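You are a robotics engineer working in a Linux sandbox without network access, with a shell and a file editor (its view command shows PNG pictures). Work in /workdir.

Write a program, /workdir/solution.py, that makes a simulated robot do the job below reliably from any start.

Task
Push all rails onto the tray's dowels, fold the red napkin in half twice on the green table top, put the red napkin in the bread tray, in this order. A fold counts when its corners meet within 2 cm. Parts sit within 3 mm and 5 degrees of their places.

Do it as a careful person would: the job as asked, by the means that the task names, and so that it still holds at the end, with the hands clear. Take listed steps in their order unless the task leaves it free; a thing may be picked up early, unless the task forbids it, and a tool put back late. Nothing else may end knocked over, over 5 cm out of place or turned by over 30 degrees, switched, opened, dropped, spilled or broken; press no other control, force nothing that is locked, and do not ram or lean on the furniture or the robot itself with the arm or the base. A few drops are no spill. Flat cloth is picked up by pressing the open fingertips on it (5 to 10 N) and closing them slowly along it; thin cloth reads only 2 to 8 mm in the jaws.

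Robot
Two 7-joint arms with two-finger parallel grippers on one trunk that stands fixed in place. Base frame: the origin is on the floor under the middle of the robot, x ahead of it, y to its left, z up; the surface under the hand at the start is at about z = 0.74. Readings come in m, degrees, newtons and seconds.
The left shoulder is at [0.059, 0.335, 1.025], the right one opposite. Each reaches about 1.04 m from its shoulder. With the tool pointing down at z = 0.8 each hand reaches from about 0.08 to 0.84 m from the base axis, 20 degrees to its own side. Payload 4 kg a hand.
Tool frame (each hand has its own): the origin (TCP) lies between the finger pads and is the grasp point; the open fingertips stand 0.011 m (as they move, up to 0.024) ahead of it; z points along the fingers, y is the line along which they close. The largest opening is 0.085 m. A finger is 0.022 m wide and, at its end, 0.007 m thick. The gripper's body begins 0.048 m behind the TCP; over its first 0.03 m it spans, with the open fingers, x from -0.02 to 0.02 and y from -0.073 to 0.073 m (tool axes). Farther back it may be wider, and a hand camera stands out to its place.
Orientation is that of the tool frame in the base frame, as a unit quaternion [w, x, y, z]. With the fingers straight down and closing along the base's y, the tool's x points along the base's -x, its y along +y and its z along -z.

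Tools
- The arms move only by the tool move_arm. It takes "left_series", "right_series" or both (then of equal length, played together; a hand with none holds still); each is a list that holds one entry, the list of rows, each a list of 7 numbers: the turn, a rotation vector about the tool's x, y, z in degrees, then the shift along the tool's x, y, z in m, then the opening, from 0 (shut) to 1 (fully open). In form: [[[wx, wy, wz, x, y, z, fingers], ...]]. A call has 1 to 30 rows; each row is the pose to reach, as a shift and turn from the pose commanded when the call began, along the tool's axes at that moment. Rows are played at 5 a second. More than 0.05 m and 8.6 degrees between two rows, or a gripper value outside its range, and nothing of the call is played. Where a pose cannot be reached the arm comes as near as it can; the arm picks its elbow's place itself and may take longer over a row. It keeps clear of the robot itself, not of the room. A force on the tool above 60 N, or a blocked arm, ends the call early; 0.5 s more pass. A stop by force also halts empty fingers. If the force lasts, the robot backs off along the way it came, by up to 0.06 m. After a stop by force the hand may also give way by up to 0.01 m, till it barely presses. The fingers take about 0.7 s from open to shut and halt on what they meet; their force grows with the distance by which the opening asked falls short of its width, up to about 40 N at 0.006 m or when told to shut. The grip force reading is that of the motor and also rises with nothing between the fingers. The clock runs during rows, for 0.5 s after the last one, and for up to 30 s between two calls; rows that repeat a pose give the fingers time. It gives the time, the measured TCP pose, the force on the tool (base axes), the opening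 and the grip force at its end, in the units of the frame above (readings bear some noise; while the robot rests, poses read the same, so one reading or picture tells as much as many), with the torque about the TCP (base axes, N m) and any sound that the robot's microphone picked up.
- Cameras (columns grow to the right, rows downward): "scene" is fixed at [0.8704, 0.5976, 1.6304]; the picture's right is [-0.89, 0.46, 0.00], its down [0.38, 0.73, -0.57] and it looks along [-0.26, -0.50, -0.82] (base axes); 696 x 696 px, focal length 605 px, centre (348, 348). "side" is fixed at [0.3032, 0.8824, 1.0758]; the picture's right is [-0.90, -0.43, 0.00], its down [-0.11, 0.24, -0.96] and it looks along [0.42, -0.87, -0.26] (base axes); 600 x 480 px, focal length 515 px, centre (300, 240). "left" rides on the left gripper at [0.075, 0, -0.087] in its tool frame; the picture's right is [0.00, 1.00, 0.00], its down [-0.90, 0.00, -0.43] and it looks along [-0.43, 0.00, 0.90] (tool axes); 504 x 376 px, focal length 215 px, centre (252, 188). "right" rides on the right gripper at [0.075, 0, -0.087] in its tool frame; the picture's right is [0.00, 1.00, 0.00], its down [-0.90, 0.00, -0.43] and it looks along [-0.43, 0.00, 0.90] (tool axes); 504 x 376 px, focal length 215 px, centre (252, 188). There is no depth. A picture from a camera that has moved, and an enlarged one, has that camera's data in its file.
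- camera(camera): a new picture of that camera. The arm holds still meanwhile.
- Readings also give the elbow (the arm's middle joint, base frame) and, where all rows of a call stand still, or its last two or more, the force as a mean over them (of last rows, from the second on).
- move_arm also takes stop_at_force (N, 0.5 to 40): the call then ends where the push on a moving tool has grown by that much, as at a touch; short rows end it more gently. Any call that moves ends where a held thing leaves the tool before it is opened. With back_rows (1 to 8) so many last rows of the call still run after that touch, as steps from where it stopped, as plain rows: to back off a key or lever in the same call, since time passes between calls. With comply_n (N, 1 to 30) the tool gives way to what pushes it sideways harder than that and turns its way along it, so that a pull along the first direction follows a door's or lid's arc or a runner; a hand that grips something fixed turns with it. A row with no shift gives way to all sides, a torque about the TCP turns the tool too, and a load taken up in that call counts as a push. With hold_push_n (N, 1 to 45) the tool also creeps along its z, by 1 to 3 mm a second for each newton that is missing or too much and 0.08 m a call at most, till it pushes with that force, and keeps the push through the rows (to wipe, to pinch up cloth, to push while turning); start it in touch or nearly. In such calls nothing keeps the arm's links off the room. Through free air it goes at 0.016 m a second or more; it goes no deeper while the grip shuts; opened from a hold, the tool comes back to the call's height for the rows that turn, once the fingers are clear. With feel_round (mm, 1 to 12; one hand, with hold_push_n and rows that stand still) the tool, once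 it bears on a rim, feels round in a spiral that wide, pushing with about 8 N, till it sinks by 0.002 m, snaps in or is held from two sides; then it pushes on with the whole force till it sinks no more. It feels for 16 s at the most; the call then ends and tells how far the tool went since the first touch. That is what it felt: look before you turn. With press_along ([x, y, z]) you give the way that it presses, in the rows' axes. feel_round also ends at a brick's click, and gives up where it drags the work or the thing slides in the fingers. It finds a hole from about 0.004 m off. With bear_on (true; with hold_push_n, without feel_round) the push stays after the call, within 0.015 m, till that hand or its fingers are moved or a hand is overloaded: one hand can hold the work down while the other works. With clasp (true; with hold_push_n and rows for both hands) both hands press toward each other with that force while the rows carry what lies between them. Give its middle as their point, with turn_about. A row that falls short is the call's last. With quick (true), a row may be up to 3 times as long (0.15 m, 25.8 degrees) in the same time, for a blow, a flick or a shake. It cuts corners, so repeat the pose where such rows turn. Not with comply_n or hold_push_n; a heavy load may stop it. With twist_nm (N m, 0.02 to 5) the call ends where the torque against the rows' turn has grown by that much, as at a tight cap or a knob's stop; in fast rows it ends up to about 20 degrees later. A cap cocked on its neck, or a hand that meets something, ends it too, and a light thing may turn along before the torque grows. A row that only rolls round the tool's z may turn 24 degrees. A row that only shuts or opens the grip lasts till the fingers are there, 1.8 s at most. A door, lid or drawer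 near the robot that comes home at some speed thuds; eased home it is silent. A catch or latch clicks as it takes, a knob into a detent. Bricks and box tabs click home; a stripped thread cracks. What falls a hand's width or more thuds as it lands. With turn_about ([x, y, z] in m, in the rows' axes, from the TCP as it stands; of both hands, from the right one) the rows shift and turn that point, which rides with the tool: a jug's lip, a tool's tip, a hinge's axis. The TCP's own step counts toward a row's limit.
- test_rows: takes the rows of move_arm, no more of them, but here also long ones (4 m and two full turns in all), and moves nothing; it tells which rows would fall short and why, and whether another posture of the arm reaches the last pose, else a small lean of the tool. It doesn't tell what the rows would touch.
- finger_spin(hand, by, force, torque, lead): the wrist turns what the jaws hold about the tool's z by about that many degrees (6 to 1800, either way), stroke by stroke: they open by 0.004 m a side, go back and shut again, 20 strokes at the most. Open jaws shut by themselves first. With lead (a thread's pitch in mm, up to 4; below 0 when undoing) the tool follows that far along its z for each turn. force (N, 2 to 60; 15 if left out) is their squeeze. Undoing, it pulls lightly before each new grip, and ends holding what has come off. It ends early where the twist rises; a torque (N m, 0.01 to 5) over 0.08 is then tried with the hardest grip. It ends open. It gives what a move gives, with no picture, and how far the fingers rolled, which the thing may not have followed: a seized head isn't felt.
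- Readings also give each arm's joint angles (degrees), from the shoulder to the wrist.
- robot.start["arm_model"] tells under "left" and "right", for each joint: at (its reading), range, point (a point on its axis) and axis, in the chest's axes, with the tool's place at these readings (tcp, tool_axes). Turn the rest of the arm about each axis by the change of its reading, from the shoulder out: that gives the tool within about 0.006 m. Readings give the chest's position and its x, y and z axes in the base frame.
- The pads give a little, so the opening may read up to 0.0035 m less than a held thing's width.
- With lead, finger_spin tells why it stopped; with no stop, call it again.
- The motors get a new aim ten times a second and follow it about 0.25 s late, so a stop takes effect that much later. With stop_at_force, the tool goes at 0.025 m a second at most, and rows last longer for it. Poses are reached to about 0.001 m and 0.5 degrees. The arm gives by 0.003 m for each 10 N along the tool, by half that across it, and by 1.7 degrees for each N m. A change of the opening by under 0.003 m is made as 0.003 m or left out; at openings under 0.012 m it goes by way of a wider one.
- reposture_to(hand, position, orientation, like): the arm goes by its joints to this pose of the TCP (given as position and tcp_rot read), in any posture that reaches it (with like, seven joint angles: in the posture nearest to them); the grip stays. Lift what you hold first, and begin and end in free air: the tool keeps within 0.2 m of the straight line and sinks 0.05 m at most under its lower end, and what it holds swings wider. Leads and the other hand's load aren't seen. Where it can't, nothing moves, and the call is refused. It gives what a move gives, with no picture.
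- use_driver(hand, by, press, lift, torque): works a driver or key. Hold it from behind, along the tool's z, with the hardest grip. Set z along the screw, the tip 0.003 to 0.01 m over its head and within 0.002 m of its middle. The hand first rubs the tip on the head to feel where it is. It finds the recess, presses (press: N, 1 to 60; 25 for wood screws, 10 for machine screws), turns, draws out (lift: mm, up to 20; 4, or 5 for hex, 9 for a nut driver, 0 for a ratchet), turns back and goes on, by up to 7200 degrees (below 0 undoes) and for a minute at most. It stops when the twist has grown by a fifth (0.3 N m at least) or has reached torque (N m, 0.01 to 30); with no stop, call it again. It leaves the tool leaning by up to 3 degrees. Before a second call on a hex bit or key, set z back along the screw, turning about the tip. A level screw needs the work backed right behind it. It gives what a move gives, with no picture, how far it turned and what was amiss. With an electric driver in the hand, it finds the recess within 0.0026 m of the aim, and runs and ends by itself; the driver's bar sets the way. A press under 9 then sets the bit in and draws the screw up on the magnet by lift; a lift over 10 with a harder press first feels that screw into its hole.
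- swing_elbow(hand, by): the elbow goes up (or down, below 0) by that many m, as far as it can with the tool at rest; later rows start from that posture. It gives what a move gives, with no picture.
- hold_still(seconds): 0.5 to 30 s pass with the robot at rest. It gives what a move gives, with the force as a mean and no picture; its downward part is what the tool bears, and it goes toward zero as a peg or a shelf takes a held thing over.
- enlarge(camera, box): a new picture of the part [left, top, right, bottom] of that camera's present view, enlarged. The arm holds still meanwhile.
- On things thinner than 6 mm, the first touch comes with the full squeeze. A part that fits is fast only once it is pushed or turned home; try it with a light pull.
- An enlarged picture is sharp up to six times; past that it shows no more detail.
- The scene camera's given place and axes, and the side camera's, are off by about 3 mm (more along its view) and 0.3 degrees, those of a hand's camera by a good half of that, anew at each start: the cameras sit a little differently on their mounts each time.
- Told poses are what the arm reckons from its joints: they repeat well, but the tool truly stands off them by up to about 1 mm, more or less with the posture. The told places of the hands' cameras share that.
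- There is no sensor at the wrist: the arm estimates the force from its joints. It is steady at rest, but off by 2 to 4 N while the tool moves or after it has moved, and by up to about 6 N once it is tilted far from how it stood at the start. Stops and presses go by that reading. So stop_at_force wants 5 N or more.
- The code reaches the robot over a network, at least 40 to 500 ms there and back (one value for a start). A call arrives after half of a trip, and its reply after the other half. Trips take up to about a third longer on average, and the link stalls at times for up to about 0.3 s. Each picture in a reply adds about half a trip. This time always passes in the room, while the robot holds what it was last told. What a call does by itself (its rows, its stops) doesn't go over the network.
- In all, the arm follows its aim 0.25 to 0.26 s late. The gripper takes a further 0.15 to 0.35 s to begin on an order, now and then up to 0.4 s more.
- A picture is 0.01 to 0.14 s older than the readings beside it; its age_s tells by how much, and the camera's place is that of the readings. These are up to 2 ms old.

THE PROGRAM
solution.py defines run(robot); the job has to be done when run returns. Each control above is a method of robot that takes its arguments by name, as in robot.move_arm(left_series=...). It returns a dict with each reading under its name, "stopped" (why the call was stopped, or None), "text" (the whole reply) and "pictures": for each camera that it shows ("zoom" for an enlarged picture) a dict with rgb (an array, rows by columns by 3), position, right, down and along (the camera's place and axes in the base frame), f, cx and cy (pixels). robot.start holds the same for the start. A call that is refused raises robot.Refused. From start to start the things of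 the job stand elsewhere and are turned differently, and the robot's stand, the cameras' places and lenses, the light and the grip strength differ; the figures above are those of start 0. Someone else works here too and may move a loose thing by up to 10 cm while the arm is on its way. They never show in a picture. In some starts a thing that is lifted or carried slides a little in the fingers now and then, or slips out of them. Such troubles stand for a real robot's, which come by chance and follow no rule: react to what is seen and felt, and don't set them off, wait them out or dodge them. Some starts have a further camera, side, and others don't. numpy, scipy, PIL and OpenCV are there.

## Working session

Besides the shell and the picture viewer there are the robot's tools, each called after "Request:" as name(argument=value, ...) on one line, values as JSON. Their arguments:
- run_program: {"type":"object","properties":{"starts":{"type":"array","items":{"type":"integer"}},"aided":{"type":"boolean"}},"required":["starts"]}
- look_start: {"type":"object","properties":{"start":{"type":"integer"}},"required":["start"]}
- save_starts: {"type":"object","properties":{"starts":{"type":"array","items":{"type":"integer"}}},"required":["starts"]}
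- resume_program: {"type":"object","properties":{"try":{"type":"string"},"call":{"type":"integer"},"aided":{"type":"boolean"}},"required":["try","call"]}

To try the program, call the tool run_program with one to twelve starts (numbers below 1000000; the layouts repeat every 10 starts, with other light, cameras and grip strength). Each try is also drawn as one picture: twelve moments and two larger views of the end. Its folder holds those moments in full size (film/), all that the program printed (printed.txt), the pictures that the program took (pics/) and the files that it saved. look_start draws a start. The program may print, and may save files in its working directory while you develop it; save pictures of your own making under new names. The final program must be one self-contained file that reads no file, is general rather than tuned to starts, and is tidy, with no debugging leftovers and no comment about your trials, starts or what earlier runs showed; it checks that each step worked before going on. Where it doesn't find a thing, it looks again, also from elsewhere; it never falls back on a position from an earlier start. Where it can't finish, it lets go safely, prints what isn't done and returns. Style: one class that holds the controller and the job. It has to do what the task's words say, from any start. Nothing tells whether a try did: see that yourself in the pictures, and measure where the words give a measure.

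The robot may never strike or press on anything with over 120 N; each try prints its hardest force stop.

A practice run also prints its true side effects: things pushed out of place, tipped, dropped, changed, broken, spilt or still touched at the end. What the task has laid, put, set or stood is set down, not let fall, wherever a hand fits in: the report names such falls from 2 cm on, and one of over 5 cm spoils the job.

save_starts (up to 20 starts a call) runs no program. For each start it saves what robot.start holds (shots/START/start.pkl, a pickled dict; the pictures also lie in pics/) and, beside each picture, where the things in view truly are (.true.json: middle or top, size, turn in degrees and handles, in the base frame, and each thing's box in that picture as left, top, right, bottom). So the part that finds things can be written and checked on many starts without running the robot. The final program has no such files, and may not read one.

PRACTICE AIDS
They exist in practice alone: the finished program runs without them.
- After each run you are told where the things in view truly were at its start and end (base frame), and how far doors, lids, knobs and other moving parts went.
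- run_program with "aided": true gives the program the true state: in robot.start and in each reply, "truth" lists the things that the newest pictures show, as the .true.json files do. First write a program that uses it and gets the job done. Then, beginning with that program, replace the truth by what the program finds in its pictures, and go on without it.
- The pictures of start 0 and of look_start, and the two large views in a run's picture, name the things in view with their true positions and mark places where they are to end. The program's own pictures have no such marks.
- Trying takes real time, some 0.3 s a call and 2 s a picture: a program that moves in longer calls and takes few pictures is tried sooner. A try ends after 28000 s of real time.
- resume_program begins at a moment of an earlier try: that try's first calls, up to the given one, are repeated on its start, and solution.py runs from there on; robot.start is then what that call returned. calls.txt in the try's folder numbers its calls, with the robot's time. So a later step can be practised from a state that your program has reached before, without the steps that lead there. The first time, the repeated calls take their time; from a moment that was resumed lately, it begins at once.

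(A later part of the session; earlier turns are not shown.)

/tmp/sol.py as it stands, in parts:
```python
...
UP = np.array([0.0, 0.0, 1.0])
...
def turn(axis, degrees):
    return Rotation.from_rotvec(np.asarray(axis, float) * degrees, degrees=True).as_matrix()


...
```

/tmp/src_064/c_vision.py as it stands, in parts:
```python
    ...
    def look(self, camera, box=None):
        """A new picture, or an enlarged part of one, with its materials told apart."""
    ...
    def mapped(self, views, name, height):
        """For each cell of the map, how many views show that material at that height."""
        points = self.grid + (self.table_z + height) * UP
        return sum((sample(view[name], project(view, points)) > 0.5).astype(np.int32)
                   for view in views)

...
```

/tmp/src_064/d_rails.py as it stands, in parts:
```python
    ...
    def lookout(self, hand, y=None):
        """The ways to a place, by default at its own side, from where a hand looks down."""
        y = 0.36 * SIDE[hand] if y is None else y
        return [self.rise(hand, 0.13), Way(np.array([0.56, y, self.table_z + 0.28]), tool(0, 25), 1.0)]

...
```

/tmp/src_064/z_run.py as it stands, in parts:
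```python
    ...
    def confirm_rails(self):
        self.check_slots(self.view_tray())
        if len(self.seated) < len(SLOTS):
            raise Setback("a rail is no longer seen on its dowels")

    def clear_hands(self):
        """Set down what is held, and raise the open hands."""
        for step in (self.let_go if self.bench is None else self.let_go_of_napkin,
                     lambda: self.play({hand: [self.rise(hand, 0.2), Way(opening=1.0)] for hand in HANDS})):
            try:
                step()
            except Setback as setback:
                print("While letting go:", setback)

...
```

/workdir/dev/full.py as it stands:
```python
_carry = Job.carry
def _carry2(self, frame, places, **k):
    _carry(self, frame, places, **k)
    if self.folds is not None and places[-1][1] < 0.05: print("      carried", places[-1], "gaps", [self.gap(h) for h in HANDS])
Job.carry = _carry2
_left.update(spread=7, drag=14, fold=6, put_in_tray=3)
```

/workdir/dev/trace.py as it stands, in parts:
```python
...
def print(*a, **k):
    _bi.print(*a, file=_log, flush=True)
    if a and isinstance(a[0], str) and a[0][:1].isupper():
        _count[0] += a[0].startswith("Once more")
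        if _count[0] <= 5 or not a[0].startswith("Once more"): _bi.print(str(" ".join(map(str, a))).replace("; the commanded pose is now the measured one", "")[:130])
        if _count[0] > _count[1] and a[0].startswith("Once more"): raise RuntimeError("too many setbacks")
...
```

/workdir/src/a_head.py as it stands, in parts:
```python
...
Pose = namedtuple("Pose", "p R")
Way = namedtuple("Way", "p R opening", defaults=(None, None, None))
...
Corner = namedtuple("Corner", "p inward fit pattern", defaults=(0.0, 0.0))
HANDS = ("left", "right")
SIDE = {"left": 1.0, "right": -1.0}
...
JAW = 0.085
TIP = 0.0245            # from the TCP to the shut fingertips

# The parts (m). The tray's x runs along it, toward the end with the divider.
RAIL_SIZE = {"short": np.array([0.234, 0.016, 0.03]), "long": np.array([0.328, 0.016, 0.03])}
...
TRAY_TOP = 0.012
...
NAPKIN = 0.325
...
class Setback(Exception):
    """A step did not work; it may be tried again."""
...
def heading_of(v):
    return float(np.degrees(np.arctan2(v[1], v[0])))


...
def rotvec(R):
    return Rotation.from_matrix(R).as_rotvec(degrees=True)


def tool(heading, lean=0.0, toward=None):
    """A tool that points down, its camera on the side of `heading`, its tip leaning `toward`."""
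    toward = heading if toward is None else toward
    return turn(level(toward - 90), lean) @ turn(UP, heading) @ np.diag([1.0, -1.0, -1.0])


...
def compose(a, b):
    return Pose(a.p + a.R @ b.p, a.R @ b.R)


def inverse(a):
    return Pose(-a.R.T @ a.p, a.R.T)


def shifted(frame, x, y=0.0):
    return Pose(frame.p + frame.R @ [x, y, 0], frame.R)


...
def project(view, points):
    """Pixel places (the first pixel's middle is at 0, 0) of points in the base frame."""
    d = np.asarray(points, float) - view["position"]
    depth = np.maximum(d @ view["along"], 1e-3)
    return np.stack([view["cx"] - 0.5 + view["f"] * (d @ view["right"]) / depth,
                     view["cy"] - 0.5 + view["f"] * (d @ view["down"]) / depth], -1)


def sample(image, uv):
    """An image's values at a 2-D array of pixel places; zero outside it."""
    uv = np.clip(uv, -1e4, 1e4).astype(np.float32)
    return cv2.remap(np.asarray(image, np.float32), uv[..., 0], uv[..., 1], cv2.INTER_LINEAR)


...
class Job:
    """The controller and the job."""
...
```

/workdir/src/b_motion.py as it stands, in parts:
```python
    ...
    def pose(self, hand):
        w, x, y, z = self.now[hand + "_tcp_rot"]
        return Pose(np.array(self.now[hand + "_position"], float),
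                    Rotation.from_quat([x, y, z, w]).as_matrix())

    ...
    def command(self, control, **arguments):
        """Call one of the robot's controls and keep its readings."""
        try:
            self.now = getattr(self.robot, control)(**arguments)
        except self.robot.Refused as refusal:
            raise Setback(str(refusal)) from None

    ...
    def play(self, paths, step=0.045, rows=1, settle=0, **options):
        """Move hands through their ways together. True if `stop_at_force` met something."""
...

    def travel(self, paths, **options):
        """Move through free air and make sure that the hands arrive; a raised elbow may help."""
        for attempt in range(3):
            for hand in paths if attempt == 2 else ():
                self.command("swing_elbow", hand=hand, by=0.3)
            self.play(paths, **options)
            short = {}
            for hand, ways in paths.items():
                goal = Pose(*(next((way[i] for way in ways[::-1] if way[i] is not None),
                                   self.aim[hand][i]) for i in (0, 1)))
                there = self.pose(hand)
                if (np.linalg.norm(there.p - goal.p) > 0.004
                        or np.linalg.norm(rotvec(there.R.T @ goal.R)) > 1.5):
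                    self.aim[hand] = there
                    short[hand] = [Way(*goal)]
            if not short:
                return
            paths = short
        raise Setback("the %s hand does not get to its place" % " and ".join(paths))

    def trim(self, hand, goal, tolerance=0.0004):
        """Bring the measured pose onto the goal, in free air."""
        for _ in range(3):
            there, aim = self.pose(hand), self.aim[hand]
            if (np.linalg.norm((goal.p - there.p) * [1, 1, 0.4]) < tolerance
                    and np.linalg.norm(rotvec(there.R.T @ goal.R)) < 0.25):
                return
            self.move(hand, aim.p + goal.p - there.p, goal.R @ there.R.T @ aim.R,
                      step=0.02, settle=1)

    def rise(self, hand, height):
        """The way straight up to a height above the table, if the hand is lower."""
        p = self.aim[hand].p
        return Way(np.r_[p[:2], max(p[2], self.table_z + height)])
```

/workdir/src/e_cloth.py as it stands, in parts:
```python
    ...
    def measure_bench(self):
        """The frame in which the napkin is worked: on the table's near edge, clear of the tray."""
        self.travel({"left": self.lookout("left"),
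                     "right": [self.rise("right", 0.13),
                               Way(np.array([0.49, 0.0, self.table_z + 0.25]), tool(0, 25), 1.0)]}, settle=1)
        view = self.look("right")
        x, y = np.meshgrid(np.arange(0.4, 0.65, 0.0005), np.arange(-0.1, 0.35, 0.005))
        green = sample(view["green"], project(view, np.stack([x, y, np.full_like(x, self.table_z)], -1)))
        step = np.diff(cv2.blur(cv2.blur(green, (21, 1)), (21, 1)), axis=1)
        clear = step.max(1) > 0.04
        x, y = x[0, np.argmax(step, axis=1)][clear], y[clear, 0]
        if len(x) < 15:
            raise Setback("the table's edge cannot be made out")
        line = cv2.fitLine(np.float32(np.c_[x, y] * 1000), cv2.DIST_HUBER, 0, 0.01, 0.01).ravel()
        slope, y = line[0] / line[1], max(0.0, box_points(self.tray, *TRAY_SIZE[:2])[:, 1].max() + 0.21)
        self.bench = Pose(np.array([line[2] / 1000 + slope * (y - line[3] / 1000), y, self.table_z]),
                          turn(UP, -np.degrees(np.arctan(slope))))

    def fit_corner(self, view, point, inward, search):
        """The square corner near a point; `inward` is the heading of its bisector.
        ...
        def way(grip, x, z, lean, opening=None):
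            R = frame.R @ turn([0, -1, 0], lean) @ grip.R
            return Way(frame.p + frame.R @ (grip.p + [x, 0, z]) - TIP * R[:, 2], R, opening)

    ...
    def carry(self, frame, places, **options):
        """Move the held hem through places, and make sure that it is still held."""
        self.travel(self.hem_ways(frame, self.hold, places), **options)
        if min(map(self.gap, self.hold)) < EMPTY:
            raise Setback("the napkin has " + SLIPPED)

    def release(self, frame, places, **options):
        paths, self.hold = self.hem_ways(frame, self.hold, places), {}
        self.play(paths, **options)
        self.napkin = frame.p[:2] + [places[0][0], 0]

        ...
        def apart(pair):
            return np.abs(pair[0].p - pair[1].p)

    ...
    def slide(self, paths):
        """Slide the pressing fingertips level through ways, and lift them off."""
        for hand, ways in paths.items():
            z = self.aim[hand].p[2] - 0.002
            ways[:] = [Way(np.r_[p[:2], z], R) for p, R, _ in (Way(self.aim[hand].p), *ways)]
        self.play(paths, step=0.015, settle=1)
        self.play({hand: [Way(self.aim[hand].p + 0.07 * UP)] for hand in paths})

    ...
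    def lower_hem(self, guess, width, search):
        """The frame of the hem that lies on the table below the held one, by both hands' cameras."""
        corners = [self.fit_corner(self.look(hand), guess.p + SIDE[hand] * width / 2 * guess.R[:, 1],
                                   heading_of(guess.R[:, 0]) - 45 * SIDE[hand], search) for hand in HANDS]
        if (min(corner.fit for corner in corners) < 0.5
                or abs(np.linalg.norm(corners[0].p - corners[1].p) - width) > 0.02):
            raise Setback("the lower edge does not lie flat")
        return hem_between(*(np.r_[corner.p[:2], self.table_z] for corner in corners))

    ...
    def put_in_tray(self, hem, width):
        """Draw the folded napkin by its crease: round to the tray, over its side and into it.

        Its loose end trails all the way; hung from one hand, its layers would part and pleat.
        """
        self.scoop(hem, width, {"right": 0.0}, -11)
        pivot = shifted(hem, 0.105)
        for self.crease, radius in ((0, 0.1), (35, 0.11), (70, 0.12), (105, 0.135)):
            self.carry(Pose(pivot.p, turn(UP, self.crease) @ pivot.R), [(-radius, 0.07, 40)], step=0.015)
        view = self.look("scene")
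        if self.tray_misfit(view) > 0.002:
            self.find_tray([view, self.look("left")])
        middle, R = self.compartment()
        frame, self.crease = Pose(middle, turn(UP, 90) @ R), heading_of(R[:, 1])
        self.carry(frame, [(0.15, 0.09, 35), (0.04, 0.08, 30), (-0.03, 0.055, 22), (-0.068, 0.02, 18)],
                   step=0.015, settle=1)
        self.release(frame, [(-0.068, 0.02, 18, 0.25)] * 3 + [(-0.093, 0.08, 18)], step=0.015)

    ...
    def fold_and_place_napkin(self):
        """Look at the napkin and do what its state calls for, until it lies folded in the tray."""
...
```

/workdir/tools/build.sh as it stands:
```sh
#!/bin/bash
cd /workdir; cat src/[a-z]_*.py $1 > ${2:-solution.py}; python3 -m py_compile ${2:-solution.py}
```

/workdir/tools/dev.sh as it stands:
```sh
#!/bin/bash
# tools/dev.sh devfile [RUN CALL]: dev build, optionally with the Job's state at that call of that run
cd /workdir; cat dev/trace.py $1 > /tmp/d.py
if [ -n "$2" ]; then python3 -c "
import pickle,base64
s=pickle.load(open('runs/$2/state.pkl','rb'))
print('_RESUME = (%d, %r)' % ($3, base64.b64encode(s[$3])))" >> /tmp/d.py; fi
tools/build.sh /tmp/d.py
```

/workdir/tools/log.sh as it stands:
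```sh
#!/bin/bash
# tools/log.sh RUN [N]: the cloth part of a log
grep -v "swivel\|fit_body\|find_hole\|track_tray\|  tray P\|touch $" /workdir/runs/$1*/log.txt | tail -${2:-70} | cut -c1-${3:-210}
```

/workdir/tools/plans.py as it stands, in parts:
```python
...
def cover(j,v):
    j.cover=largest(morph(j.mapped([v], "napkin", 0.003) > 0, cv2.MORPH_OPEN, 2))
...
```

```bash
cd /workdir; cut -c1-260 runs/077_start64/log.txt | head -40; echo; cut -c1-220 runs/078_start64/log.txt | head -50
```

```text
stuck P([ 0.4894 -0.0361  0.8457]|[ -99.8  -17.3 -135.8]) [101.4, 70.2, 76.1, 106.2, -37.5, 33.9, -116.7] [-0.009, 0.0622, 1.162]
up right hand would fall short: row 1 (row 1: the arm would meet the robot's body; short by 0.039 m and 0.0 degrees; another posture of the arm reaches the last pose)
fwd every row is in reach
right every row is in reach
left every row is in reach
fwdup every row is in reach
down every row is in reach
elbow up P([ 0.4893 -0.0361  0.8457]|[ -99.9  -17.3 -135.9]) [101.1, 69.1, 74.8, 106.2, -35.1, 33.0, -118.8] [-0.0059, 0.0601, 1.1689]
time: 633.4 | left_position: [0.5602, 0.36, 1.0199] | left_tcp_rot: [-0.002, 0.976, 0.0, 0.218] | left_ft_force: [0.3, -0.1, 0.8] | left_ft_torque: [0.06, 0.03, -0.03] | left_finger_gap: 0.0848 | left_grip_force:
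      [320]  ["right hand out of reach, approached as far as the arm can: row 1 (row 1: the arm would meet the robot's body; short by 0.024 m and 0.0 degrees)"]
lookout P([ 0.5589 -0.1207  1.0195]|[  -0.2  -25.  -179.8]) [59.1, 21.2, 41.3, 95.6, -6.3, 44.7, -19.2] [0.1461, -0.1991, 1.4151]
END call 321 t 638.3

      swivel [311] left 48 right -66
      [311]  ["right hand out of reach, approached as far as the arm can: row 1 (row 1: the arm would meet the robot's body; short by 0.023 m and 0.0 degrees)"]
      swivel [312] left 48 right -66
      [312]  ["right hand out of reach, approached as far as the arm can: row 1 (row 1: the arm would meet the robot's body; short by 0.009 m and 5.0 degrees)"]
      swivel [314] left 48 right -66
      [314]  ["right hand out of reach, approached as far as the arm can: row 1 (row 1: the arm would meet the robot's body; short by 0.011 m and 6.0 degrees)"]
! view_napkin: the right hand does not get to its place [call 314]
Once more: the right hand does not get to its place
      swivel [315] left 48 right -66
      [315]  ["right hand out of reach, approached as far as the arm can: row 1 (row 1: the arm would meet the robot's body; short by 0.021 m and 0.0 degrees)"]
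      swivel [316] left 48 right -65
      [316]  ["right hand out of reach, approached as far as the arm can: row 1 (row 1: the arm would meet the robot's body; short by 0.023 m and 6.0 degrees)"]
      swivel [318] left 48 right -65
      [318]  ["right hand out of reach, approached as far as the arm can: row 1 (row 1: the arm would meet the robot's body; short by 0.025 m and 6.0 degrees)"]
Once more: the right hand does not get to its place
      swivel [319] left 48 right -65
      [319]  ["right hand out of reach, approached as far as the arm can: row 1 (row 1: the arm would meet the robot's body; short by 0.02 m and 0.0 degrees)"]
      swivel [320] left 48 right -65
      [320]  ["right hand out of reach, approached as far as the arm can: row 1 (row 1: the arm would meet the robot's body; short by 0.025 m and 6.0 degrees)"]
      swivel [322] left 48 right -65
      [322]  ["right hand out of reach, approached as far as the arm can: row 1 (row 1: the arm would meet the robot's body; short by 0.025 m and 6.0 degrees)"]
Once more: the right hand does not get to its place
      swivel [323] left 48 right -65
      [323]  ["right hand out of reach, approached as far as the arm can: row 1 (row 1: the arm would meet the robot's body; short by 0.02 m and 0.0 degrees)"]
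      swivel [324] left 48 right -65
      [324]  ["right hand out of reach, approached as far as the arm can: row 1 (row 1: the arm would meet the robot's body; short by 0.025 m and 6.0 degrees)"]
      swivel [326] left 48 right -65
      [326]  ["right hand out of reach, approached as far as the arm can: row 1 (row 1: the arm would meet the robot's body; short by 0.025 m and 6.0 degrees)"]
Once more: the right hand does not get to its place
      swivel [327] left 48 right -65
      [327]  ["right hand out of reach, approached as far as the arm can: row 1 (row 1: the arm would meet the robot's body; short by 0.02 m and 0.0 degrees)"]
      swivel [328] left 48 right -65
      [328]  ["right hand out of reach, approached as far as the arm can: row 1 (row 1: the arm would meet the robot's body; short by 0.025 m and 6.0 degrees)"]
      swivel [330] left 48 right -65
      [330]  ["right hand out of reach, approached as far as the arm can: row 1 (row 1: the arm would meet the robot's body; short by 0.025 m and 6.0 degrees)"]
Once more: the right hand does not get to its place
      swivel [331] left 48 right -65
      [331]  ["right hand out of reach, approached as far as the arm can: row 1 (row 1: the arm would meet the robot's body; short by 0.02 m and 0.0 degrees)"]
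      swivel [332] left 48 right -65
      [332]  ["right hand out of reach, approached as far as the arm can: row 1 (row 1: the arm would meet the robot's body; short by 0.025 m and 6.0 degrees)"]
      swivel [334] left 48 right -65
      [334]  ["right hand out of reach, approached as far as the arm can: row 1 (row 1: the arm would meet the robot's body; short by 0.025 m and 6.0 degrees)"]
Once more: the right hand does not get to its place
      swivel [335] left 48 right -65
      [335]  ["right hand out of reach, approached as far as the arm can: row 1 (row 1: the arm would meet the robot's body; short by 0.02 m and 0.0 degrees)"]
      swivel [336] left 48 right -65
      [336]  ["right hand out of reach, approached as far as the arm can: row 1 (row 1: the arm would meet the robot's body; short by 0.025 m and 6.0 degrees)"]
      swivel [338] left 48 right -65
      [338]  ["right hand out of reach, approached as far as the arm can: row 1 (row 1: the arm would meet the robot's body; short by 0.025 m and 6.0 degrees)"]
Once more: the right hand does not get to its place
```

```bash
cd /workdir; python3 - <<'E'
p='src/b_motion.py'; s=open(p).read()
old=s[s.index("    def travel("):s.index("    def trim(")]
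new='''    def travel(self, paths, **options):
        """Move through free air and make sure that the hands arrive.

        An empty, raised hand that is held up twice goes on by a change of the arm's posture.
        """
        for attempt in range(3):
            self.play(paths, **options)
            short = {}
            for hand, ways in paths.items():
                goal = Pose(*(next((way[i] for way in ways[::-1] if way[i] is not None),
                                   self.aim[hand][i]) for i in (0, 1)))
                there = self.pose(hand)
                if (np.linalg.norm(there.p - goal.p) > 0.004
                        or np.linalg.norm(rotvec(there.R.T @ goal.R)) > 1.5):
                    if (attempt == 1 and self.opening[hand] > 0.1
                            and min(there.p[2], goal.p[2]) > self.table_z + 0.09):
                        x, y, z, w = map(float, Rotation.from_matrix(goal.R).as_quat())
                        self.command("reposture_to", hand=hand, position=[*map(float, goal.p)],
                                     orientation=[w, x, y, z], like=EASY_POSTURE)
                    self.aim[hand] = self.pose(hand)
                    short[hand] = [Way(*goal)]
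            if not short:
                return
            paths = short
        raise Setback("the %s hand does not get to its place" % " and ".join(paths))

'''
s=s.replace(old,new); open(p,'w').write(s)
p='src/a_head.py'; s=open(p).read()
s=s.replace('''TIP = 0.0245            # from the TCP to the shut fingertips
''','''TIP = 0.0245            # from the TCP to the shut fingertips
EASY_POSTURE = [0, 25, 0, 90, 0, 60, 0]     # joint angles (degrees) with the elbow well up
''')
open(p,'w').write(s)
E
cat > dev/k6.py <<'E'
_cmd = Job.command
def _cmd2(self, control, **k):
    _cmd(self, control, **k)
    if control == "reposture_to": print("Repostured", self.now["right_joint angles"], self.now["right_elbow"], self.now["stopped"])
Job.command = _cmd2
def _main(job):
    job.fold_and_place_napkin()
E
tools/dev.sh dev/k6.py 076_start64 310
```

```text
(no output)
```

Request:
resume_program(try="076_start64", call=310, aided=true)

```text
start 64: the program ran to its end; ended at 675 s after 21 calls; force stops 0; side effects: none; picture: runs/079_start64/film.png
truly, at the start (base frame, m): short tray rail middle [0.707, -0.051, 0.755], turned -1.0 degrees; short tray rail middle [0.811, 0.026, 0.755], turned 6.0 degrees; short tray rail middle [0.693, 0.123, 0.755], turned -167.0 degrees; long tray rail middle [0.71, 0.189, 0.755], turned 0.0 degrees; long tray rail middle [0.777, 0.321, 0.755], turned 2.0 degrees; red napkin middle [0.634, -0.218, 0.755], its own corners [[0.674, -0.182, 0.741], [0.724, -0.252, 0.76], [0.641, -0.31, 0.741], [0.537, -0.122, 0.742]], 36% lying open; green table top top [0.77, -0.18, 0.74], turned -90.0 degrees; bread tray inside top [0.675, -0.515, 0.752], turned -90.0 degrees
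truly, at the end (base frame, m): short tray rail middle [0.868, -0.527, 0.767], turned -92.0 degrees; short tray rail middle [0.557, -0.514, 0.767], turned -92.0 degrees; short tray rail middle [0.798, -0.524, 0.767], turned 87.0 degrees; long tray rail middle [0.708, -0.646, 0.767], turned -2.0 degrees; long tray rail middle [0.718, -0.394, 0.767], turned -2.0 degrees; red napkin middle [0.681, -0.512, 0.755], its own corners [[0.759, -0.433, 0.754], [0.753, -0.431, 0.757], [0.756, -0.434, 0.758], [0.76, -0.434, 0.753]], 25% lying open; green table top top [0.77, -0.18, 0.74], turned -90.0 degrees; bread tray inside top [0.677, -0.519, 0.752], turned -92.0 degrees; bread tray middle [0.713, -0.521, 0.758], turned -92.0 degrees
Repostured [53.7, 19.9, 5.2, 93.6, 21.7, 51.9, -60.4] [0.1491, -0.2181, 1.4201] None
END call 331 t 674.3
```

```bash
cd /workdir; cut -c1-240 runs/079_start64/log.txt | head -70
```

```text
      swivel [311] left 48 right -66
      [311]  ["right hand out of reach, approached as far as the arm can: row 1 (row 1: the arm would meet the robot's body; short by 0.023 m and 0.0 degrees)"]
      swivel [312] left 48 right -66
      [312]  ["right hand out of reach, approached as far as the arm can: row 1 (row 1: the arm would meet the robot's body; short by 0.009 m and 5.0 degrees)"]
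Repostured [53.7, 19.9, 5.2, 93.6, 21.7, 51.9, -60.4] [0.1491, -0.2181, 1.4201] None
      swivel [314] left 48 right -1
< view_napkin = view [call 315 cpu 0.1]
   sides [0.162 0.164] fill 0.98 folds 2
   napkin [[638,-85,741],[641,-77,745],[641,-79,746],[637,-86,741]] open 0.26 pairs [ 1  2  8  9  9 10]
< lies_in_tray = False [call 315 cpu 0.0]
> put_in_tray (P([0.4815 0.002  0.74  ]|[0. 0. 0.]), 0.1640)  [call 315 t=637]
  > scoop (P([0.4815 0.002  0.74  ]|[0. 0. 0.]), 0.1640, {right: 0.0000}, -11)  [call 315 t=637]
      swivel [316] left 48 right -39
      swivel [318] left 48 right -47
      swivel [319] left 48 right -46
      swivel [320] left 48 right -47
      swivel [321] left 48 right -46
     gaps [0.0848, 0.0028] {right: P([ 0.0211 -0.0001  0.    ]|[ -90.2  -11.  -180. ])}
      swivel [322] left 48 right -41
      swivel [323] left 48 right -23
      swivel [324] left 48 right -16
      swivel [325] left 49 right -19
      misfit scene 0.0000
      swivel [327] left 48 right -33
      swivel [328] left 48 right -35
      swivel [329] left 48 right -36
      elbow [0.4121, -0.4551, 1.219] [-18.5, 61.9, 41.5, 52.0, 122.6, -83.5, -129.2] [-1.5, -0.6, -0.4]
      swivel [330] left 49 right -28
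< view_napkin = view [call 331 cpu 0.1]
   sides [0.169  0.1691] fill 0.97 folds 2
   napkin [[759,-433,754],[753,-431,757],[756,-434,758],[760,-434,753]] open 0.25 pairs [1 4 5 6 7 8]
    < fit_body = (P([ 0.7131 -0.5191  0.747 ]|[-2.1  0.   0. ]), [1.0488 1.2561 2.3881 1.8955]) [call 331 cpu 0.1]
  < track_tray = True [call 331 cpu 0.1]
     tray P([ 0.7131 -0.5191  0.747 ]|[-2.1  0.   0. ]) err mm [0.1 1.9] true yaw -92.0 tilt 0 table_z 0.7400
< lies_in_tray = True [call 331 cpu 0.1]
END call 331 t 674.3
```

View /workdir/runs/079_start64/film.png

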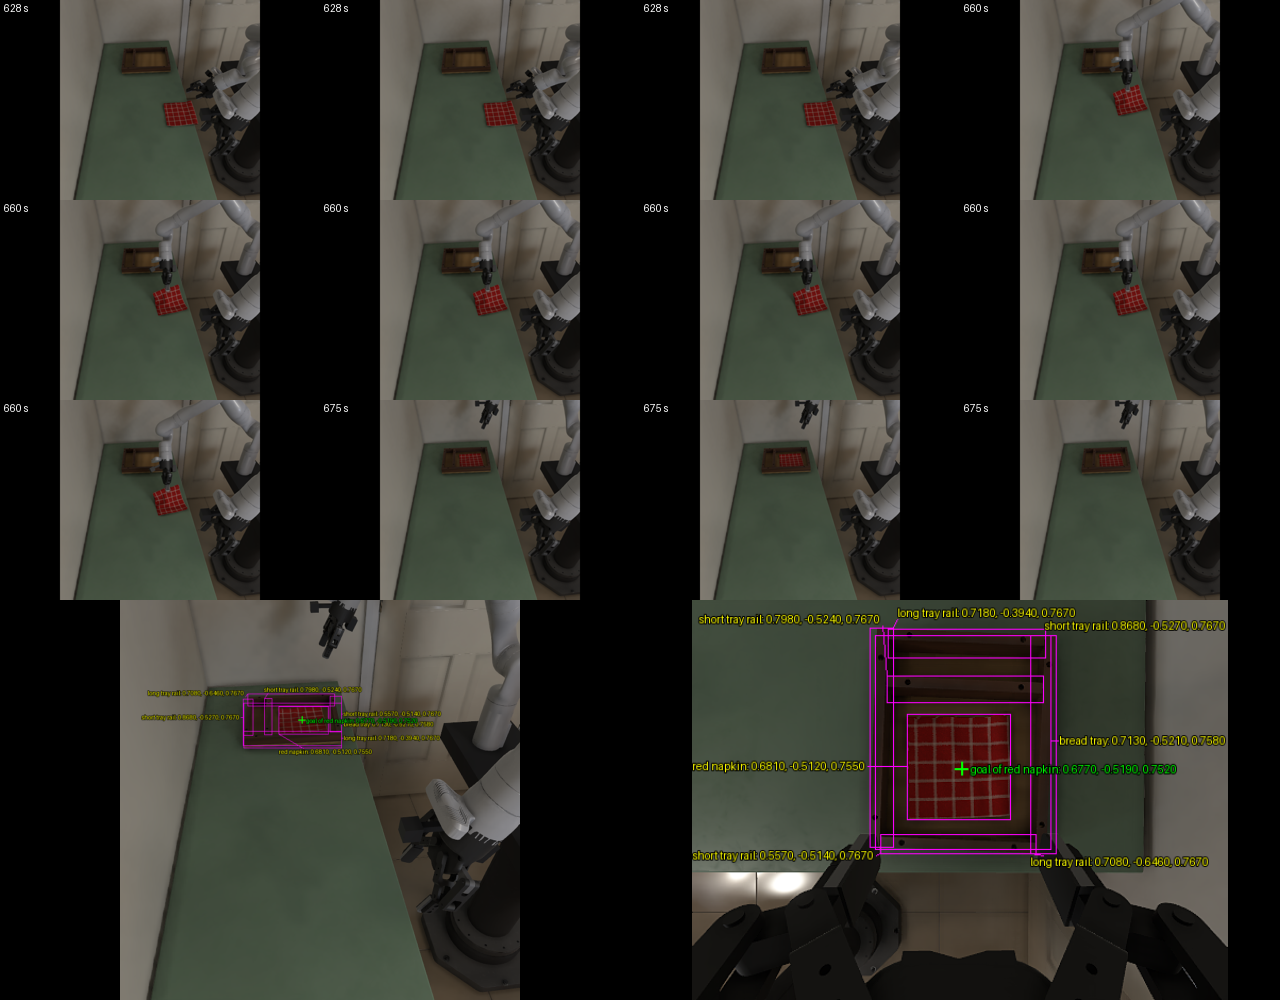

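```bash
cd /workdir; cat > dev/k7.py <<'E'
_scoop = Job.scoop
def _scoop2(self, hem, width, grips, splay):
    return _scoop(self, hem, width, {"right": -0.016}, splay)
Job.scoop = _scoop2
def _main(job):
    job.crease = 180.0
    job.fold_and_place_napkin()
    job.confirm_rails()
    job.clear_hands()
E
tools/dev.sh dev/k7.py 064_start64 290
```

```text
(no output)
```

Request:
resume_program(try="064_start64", call=290, aided=true)

```text
start 64: the program ran to its end; ended at 660 s after 34 calls; force stops 0; side effects: none; picture: runs/080_start64/film.png
truly, at the start (base frame, m): short tray rail middle [0.707, -0.051, 0.755], turned -1.0 degrees; short tray rail middle [0.811, 0.026, 0.755], turned 6.0 degrees; short tray rail middle [0.693, 0.123, 0.755], turned -167.0 degrees; long tray rail middle [0.71, 0.189, 0.755], turned 0.0 degrees; long tray rail middle [0.777, 0.321, 0.755], turned 2.0 degrees; red napkin middle [0.634, -0.218, 0.755], its own corners [[0.674, -0.182, 0.741], [0.724, -0.252, 0.76], [0.641, -0.31, 0.741], [0.537, -0.122, 0.742]], 36% lying open; green table top top [0.77, -0.18, 0.74], turned -90.0 degrees; bread tray inside top [0.675, -0.515, 0.752], turned -90.0 degrees
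truly, at the end (base frame, m): short tray rail middle [0.868, -0.527, 0.767], turned -92.0 degrees; short tray rail middle [0.557, -0.514, 0.767], turned -92.0 degrees; short tray rail middle [0.798, -0.524, 0.767], turned 87.0 degrees; long tray rail middle [0.708, -0.646, 0.767], turned -2.0 degrees; long tray rail middle [0.718, -0.394, 0.767], turned -2.0 degrees; red napkin middle [0.68, -0.519, 0.755], its own corners [[0.765, -0.445, 0.754], [0.757, -0.442, 0.757], [0.758, -0.443, 0.758], [0.765, -0.446, 0.753]], 26% lying open; green table top top [0.77, -0.18, 0.74], turned -90.0 degrees; bread tray inside top [0.677, -0.519, 0.752], turned -92.0 degrees; bread tray middle [0.713, -0.521, 0.758], turned -92.0 degrees
END call 324 t 659.5
```

```bash
cd /workdir; tools/log.sh 080 60 200
```

```text
< view_napkin = view [call 292 cpu 0.1]
   sides [0.164  0.1648] fill 0.97 folds 2
   napkin [[571,83,741],[568,75,746],[567,77,746],[573,85,741]] open 0.27 pairs [ 2  2  8  9 11 12]
< lies_in_tray = False [call 292 cpu 0.0]
> drag (P([ 0.7252 -0.0081  0.74  ]|[177.3   0.    0. ]), 0.0350)  [call 292 t=580]
< view_napkin = view [call 299 cpu 0.1]
   sides [0.1632 0.1641] fill 0.97 folds 2
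   napkin [[695,-83,741],[697,-75,745],[697,-77,746],[693,-85,741]] open 0.27 pairs [ 2  2  8  9 10 11]
< lies_in_tray = False [call 299 cpu 0.0]
> drag (P([ 0.5385 -0.0016  0.74  ]|[2.3 0.  0. ]), -0.0200)  [call 299 t=605]
< view_napkin = view [call 305 cpu 0.1]
   sides [0.1615 0.1664] fill 0.97 folds 2
   napkin [[632,-88,741],[634,-80,745],[633,-83,745],[630,-89,741]] open 0.26 pairs [ 2  3  6  7  9 10]
< lies_in_tray = False [call 305 cpu 0.0]
> put_in_tray (P([0.4781 0.0019 0.74  ]|[-1.9  0.   0. ]), 0.1613)  [call 305 t=616]
  > scoop (P([0.4781 0.0019 0.74  ]|[-1.9  0.   0. ]), 0.1613, {right: -0.0160}, -11)  [call 305 t=616]
     gaps [0.0848, 0.0028] {right: P([ 0.025  -0.0153  0.    ]|[-88.4 -11.  180. ])}
      misfit scene 0.0000
      elbow [0.4168, -0.454, 1.2089] [-18.1, 63.4, 43.1, 48.4, 121.2, -85.1, -130.1] [0.9, 0.0, -1.5]
< view_napkin = view [call 321 cpu 0.1]
   sides [0.1693 0.1698] fill 0.96 folds 2
   napkin [[765,-445,754],[757,-442,757],[758,-443,758],[765,-446,753]] open 0.26 pairs [1 1 8 9 9 9]
< lies_in_tray = True [call 321 cpu 0.1]
< check_slots = None [call 323 cpu 0.1]
   seated ['far', 'divider', 'near', 'right', 'left']
   true: [('s', [0.868, -0.527, 0.767], -92.0, 0), ('s', [0.557, -0.514, 0.767], -92.0, 0), ('s', [0.798, -0.524, 0.767], 87.0, 0), ('l', [0.708, -0.646, 0.767], -2.0, 0), ('l', [0.718, -0.394, 0.767]
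END call 324 t 659.5
```

```bash
cd /workdir; python3 - <<'E'
p='src/e_cloth.py'; s=open(p).read()
old='''        for self.crease, radius in ((0, 0.1), (35, 0.11), (70, 0.12), (105, 0.135)):
            self.carry(Pose(pivot.p, turn(UP, self.crease) @ pivot.R), [(-radius, 0.07, 40)], step=0.015)
'''
new='''        for angle, radius in ((0, 0.1), (35, 0.11), (70, 0.12), (105, 0.135)):
            self.crease = angle
            self.carry(Pose(pivot.p, turn(UP, angle) @ pivot.R), [(-radius, 0.07, 40)], step=0.015)
'''
assert old in s; s=s.replace(old,new); open(p,'w').write(s)
E
tools/build.sh "" /tmp/sol.py; awk 'length>104{print FILENAME": "FNR": "length}' src/[a-z]_*.py | wc -l; awk 'length>110{print FILENAME": "FNR": "length": "$0}' src/[a-z]_*.py; python3 -m pyflakes /tmp/sol.py 2>&1 | head; python3 - <<'E'
import ast,re
s=open('/tmp/sol.py').read(); t=ast.parse(s)
names=[n.name for n in ast.walk(t) if isinstance(n,(ast.FunctionDef,))]+[x.id for n in t.body if isinstance(n,ast.Assign) for x in n.targets if isinstance(x,ast.Name)]
print([n for n in names if len(re.findall(r'\b'+n+r'\b',s))<2])
print(len(s.split('\n')))
E
```

```text
29
src/d_rails.py: 492: 114:                 middle = np.clip(project(view, point), [63, 47], np.subtract(view["light"].shape[::-1], [63, 47]))
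src/e_cloth.py: 356: 111:         self.hold = {hand: compose(frame, Pose(grip.p + [0.003, 0, 0], grip.R)) for hand, grip in hold.items()}
python3.13: No module named pyflakes
['__init__']
1656
```

```bash
cd /workdir; awk 'length>100{print FILENAME": "FNR": "length}' src/[a-z]_*.py | wc -l;  awk 'length>105{print FILENAME":"FNR": "$0}' src/[a-z]_*.py
```

```text
82
src/c_vision.py:38:         pairs = [np.vstack([(edge[0] + edge[i]) * [1, mirror, 1] for edge in edges for mirror in (1, -1)])
src/d_rails.py:30:         tray, rail, green = (self.mapped(views, name, TRAY_TOP) > 0 for name in ("tray", "rail", "green"))
src/d_rails.py:492:                 middle = np.clip(project(view, point), [63, 47], np.subtract(view["light"].shape[::-1], [63, 47]))
src/d_rails.py:493:                 close = self.look(view["camera"], [*map(int, np.r_[middle - [63, 47], middle + [63, 47]])])
src/e_cloth.py:33:                                Way(np.array([0.49, 0.0, self.table_z + 0.25]), tool(0, 25), 1.0)]}, settle=1)
src/e_cloth.py:66:         pattern = cv2.matchTemplate(-redness, np.float32(stripes[4:-4, 4:-4]), cv2.TM_CCOEFF_NORMED).max()
src/e_cloth.py:70:         """Points round the napkin; for each, the share of cloth about it and the heading to that cloth."""
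src/e_cloth.py:71:         ring = max(cv2.findContours(self.cover.astype(np.uint8), cv2.RETR_EXTERNAL, cv2.CHAIN_APPROX_NONE)[0],
src/e_cloth.py:98:         redness = uniform_filter1d(sample(view["redness"], project(view, lines)), 17, axis=0, mode="wrap")
src/e_cloth.py:115:             fitting = (np.cumsum(steps) < NAPKIN) & (np.linalg.norm(points[walk] - corner.p, axis=1) > 0.14)
src/e_cloth.py:151:         inside, outside = (seen[part[near]].sum() / max(np.abs(seen[part[near]]).sum(), 1) for part in parts)
src/e_cloth.py:231:         self.carry(self.bench, [(-0.11, 0.2, 10), (0.047, 0.19, 15), (0.147, 0.17, 20), (0.28, 0.11, 30)],
src/e_cloth.py:251:                  *sorted(combinations(tips[:6], 2), key=lambda pair: apart(pair)[0] - 2 * apart(pair)[1])]
src/e_cloth.py:298:         self.slide({hand: [Way(compose(goal, compose(inverse(hem), self.aim[hand])).p, turn(UP, part) @ R)
src/e_cloth.py:356:         self.hold = {hand: compose(frame, Pose(grip.p + [0.003, 0, 0], grip.R)) for hand, grip in hold.items()}
src/e_cloth.py:362:                                    heading_of(guess.R[:, 0]) - 45 * SIDE[hand], search) for hand in HANDS]
src/e_cloth.py:384:         self.carry(lower, [(0.05, 0.078, 45), (0.016, 0.042, 45), (0.004, low, 45)], step=0.015, settle=1)
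src/e_cloth.py:385:         self.release(lower, [(0.004, low, 45, 0.17)] * 3 + [(-0.036, low + 0.012, 45), (-0.041, 0.1, 45)],
src/z_run.py:12:                      lambda: self.play({hand: [self.rise(hand, 0.2), Way(opening=1.0)] for hand in HANDS})):
```

```bash
cd /workdir; cp -r src /tmp/src_080; python3 - <<'E'
def sub(p, pairs):
    s=open(p).read()
    for a,b in pairs:
        assert s.count(a)==1, (p,a, s.count(a))
        s=s.replace(a,b)
    open(p,'w').write(s)
sub('src/c_vision.py', [('''        pairs = [np.vstack([(edge[0] + edge[i]) * [1, mirror, 1] for edge in edges for mirror in (1, -1)])
                 for i in (1, 2)]
''','''        pairs = [np.vstack([(edge[0] + edge[i]) * [1, mirror, 1]
                            for edge in edges for mirror in (1, -1)]) for i in (1, 2)]
''')])
sub('src/d_rails.py', [('''        tray, rail, green = (self.mapped(views, name, TRAY_TOP) > 0 for name in ("tray", "rail", "green"))
''','''        tray, rail, green = (self.mapped(views, name, TRAY_TOP) > 0
                             for name in ("tray", "rail", "green"))
'''),
('''                middle = np.clip(project(view, point), [63, 47], np.subtract(view["light"].shape[::-1], [63, 47]))
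                close = self.look(view["camera"], [*map(int, np.r_[middle - [63, 47], middle + [63, 47]])])
''','''                half = np.array([63, 47])
                middle = np.clip(project(view, point), half, view["light"].shape[::-1] - half)
                close = self.look(view["camera"], [*map(int, np.r_[middle - half, middle + half])])
''')])
sub('src/e_cloth.py', [
('''        self.travel({"left": self.lookout("left"),
                     "right": [self.rise("right", 0.13),
                               Way(np.array([0.49, 0.0, self.table_z + 0.25]), tool(0, 25), 1.0)]}, settle=1)
''','''        above = Way(np.array([0.49, 0.0, self.table_z + 0.25]), tool(0, 25), 1.0)
        self.travel({"left": self.lookout("left"), "right": [self.rise("right", 0.13), above]}, settle=1)
'''),
('''        pattern = cv2.matchTemplate(-redness, np.float32(stripes[4:-4, 4:-4]), cv2.TM_CCOEFF_NORMED).max()
        return Corner(point, inward, scores[best], pattern)
''','''        pattern = cv2.matchTemplate(-redness, np.float32(stripes[4:-4, 4:-4]), cv2.TM_CCOEFF_NORMED)
        return Corner(point, inward, scores[best], pattern.max())
'''),
('''        """Points round the napkin; for each, the share of cloth about it and the heading to that cloth."""
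        ring = max(cv2.findContours(self.cover.astype(np.uint8), cv2.RETR_EXTERNAL, cv2.CHAIN_APPROX_NONE)[0],
                   key=len)[:, 0]
''','''        """Points round the napkin, the share of cloth about each, and the heading to that cloth."""
        rings, _ = cv2.findContours(np.uint8(self.cover), cv2.RETR_EXTERNAL, cv2.CHAIN_APPROX_NONE)
        ring = max(rings, key=len)[:, 0]
'''),
('''        redness = uniform_filter1d(sample(view["redness"], project(view, lines)), 17, axis=0, mode="wrap")
''','''        redness = sample(view["redness"], project(view, lines))
        redness = uniform_filter1d(redness, 17, axis=0, mode="wrap")
'''),
('''            fitting = (np.cumsum(steps) < NAPKIN) & (np.linalg.norm(points[walk] - corner.p, axis=1) > 0.14)
''','''            spans = np.linalg.norm(points[walk] - corner.p, axis=1)
            fitting = (np.cumsum(steps) < NAPKIN) & (spans > 0.14)
'''),
('''        inside, outside = (seen[part[near]].sum() / max(np.abs(seen[part[near]]).sum(), 1) for part in parts)
''','''        inside, outside = (seen[part[near]].sum() / max(np.abs(seen[part[near]]).sum(), 1)
                           for part in parts)
'''),
('''        self.carry(self.bench, [(-0.11, 0.2, 10), (0.047, 0.19, 15), (0.147, 0.17, 20), (0.28, 0.11, 30)],
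                   step=0.035)
''','''        self.carry(self.bench, [(-0.11, 0.2, 10), (0.047, 0.19, 15), (0.147, 0.17, 20),
                                (0.28, 0.11, 30)], step=0.035)
'''),
('''key=lambda pair: apart(pair)[0] - 2 * apart(pair)[1])]''','''key=lambda pair: apart(pair) @ [1, -2, 0])]'''),
('''        self.slide({hand: [Way(compose(goal, compose(inverse(hem), self.aim[hand])).p, turn(UP, part) @ R)
                           for part in parts] for hand in places})
''','''        motion = compose(goal, inverse(hem))
        self.slide({hand: [Way(compose(motion, self.aim[hand]).p, turn(UP, part) @ R) for part in parts]
                    for hand in places})
'''),
('''        self.hold = {hand: compose(frame, Pose(grip.p + [0.003, 0, 0], grip.R)) for hand, grip in hold.items()}
''','''        self.hold = {hand: compose(frame, Pose(grip.p + [0.003, 0, 0], grip.R))
                     for hand, grip in hold.items()}
'''),
('''        corners = [self.fit_corner(self.look(hand), guess.p + SIDE[hand] * width / 2 * guess.R[:, 1],
                                   heading_of(guess.R[:, 0]) - 45 * SIDE[hand], search) for hand in HANDS]
''','''        corners = [self.fit_corner(self.look(hand), shifted(guess, 0, SIDE[hand] * width / 2).p,
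                                   heading_of(guess.R[:, 0]) - 45 * SIDE[hand], search)
                   for hand in HANDS]
'''),
('''        self.carry(lower, [(0.05, 0.078, 45), (0.016, 0.042, 45), (0.004, low, 45)], step=0.015, settle=1)
        self.release(lower, [(0.004, low, 45, 0.17)] * 3 + [(-0.036, low + 0.012, 45), (-0.041, 0.1, 45)],
                     step=0.015)
''','''        self.carry(lower, [(0.05, 0.078, 45), (0.016, 0.042, 45), (0.004, low, 45)],
                   step=0.015, settle=1)
        self.release(lower, [*[(0.004, low, 45, 0.17)] * 3, (-0.036, low + 0.012, 45),
                             (-0.041, 0.1, 45)], step=0.015)
'''),
])
sub('src/z_run.py', [('''        for step in (self.let_go if self.bench is None else self.let_go_of_napkin,
                     lambda: self.play({hand: [self.rise(hand, 0.2), Way(opening=1.0)] for hand in HANDS})):
            try:
''','''        def raise_hands():
            self.play({hand: [self.rise(hand, 0.2), Way(opening=1.0)] for hand in HANDS})

        for step in (self.let_go if self.bench is None else self.let_go_of_napkin, raise_hands):
            try:
''')])
E
awk 'length>105{print FILENAME":"FNR": "$0}' src/[a-z]_*.py; tools/dev.sh dev/full.py; python3 -c "
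import numpy as np
print((504,376)-np.array([63,47]))"
```

```text
[441 329]
```

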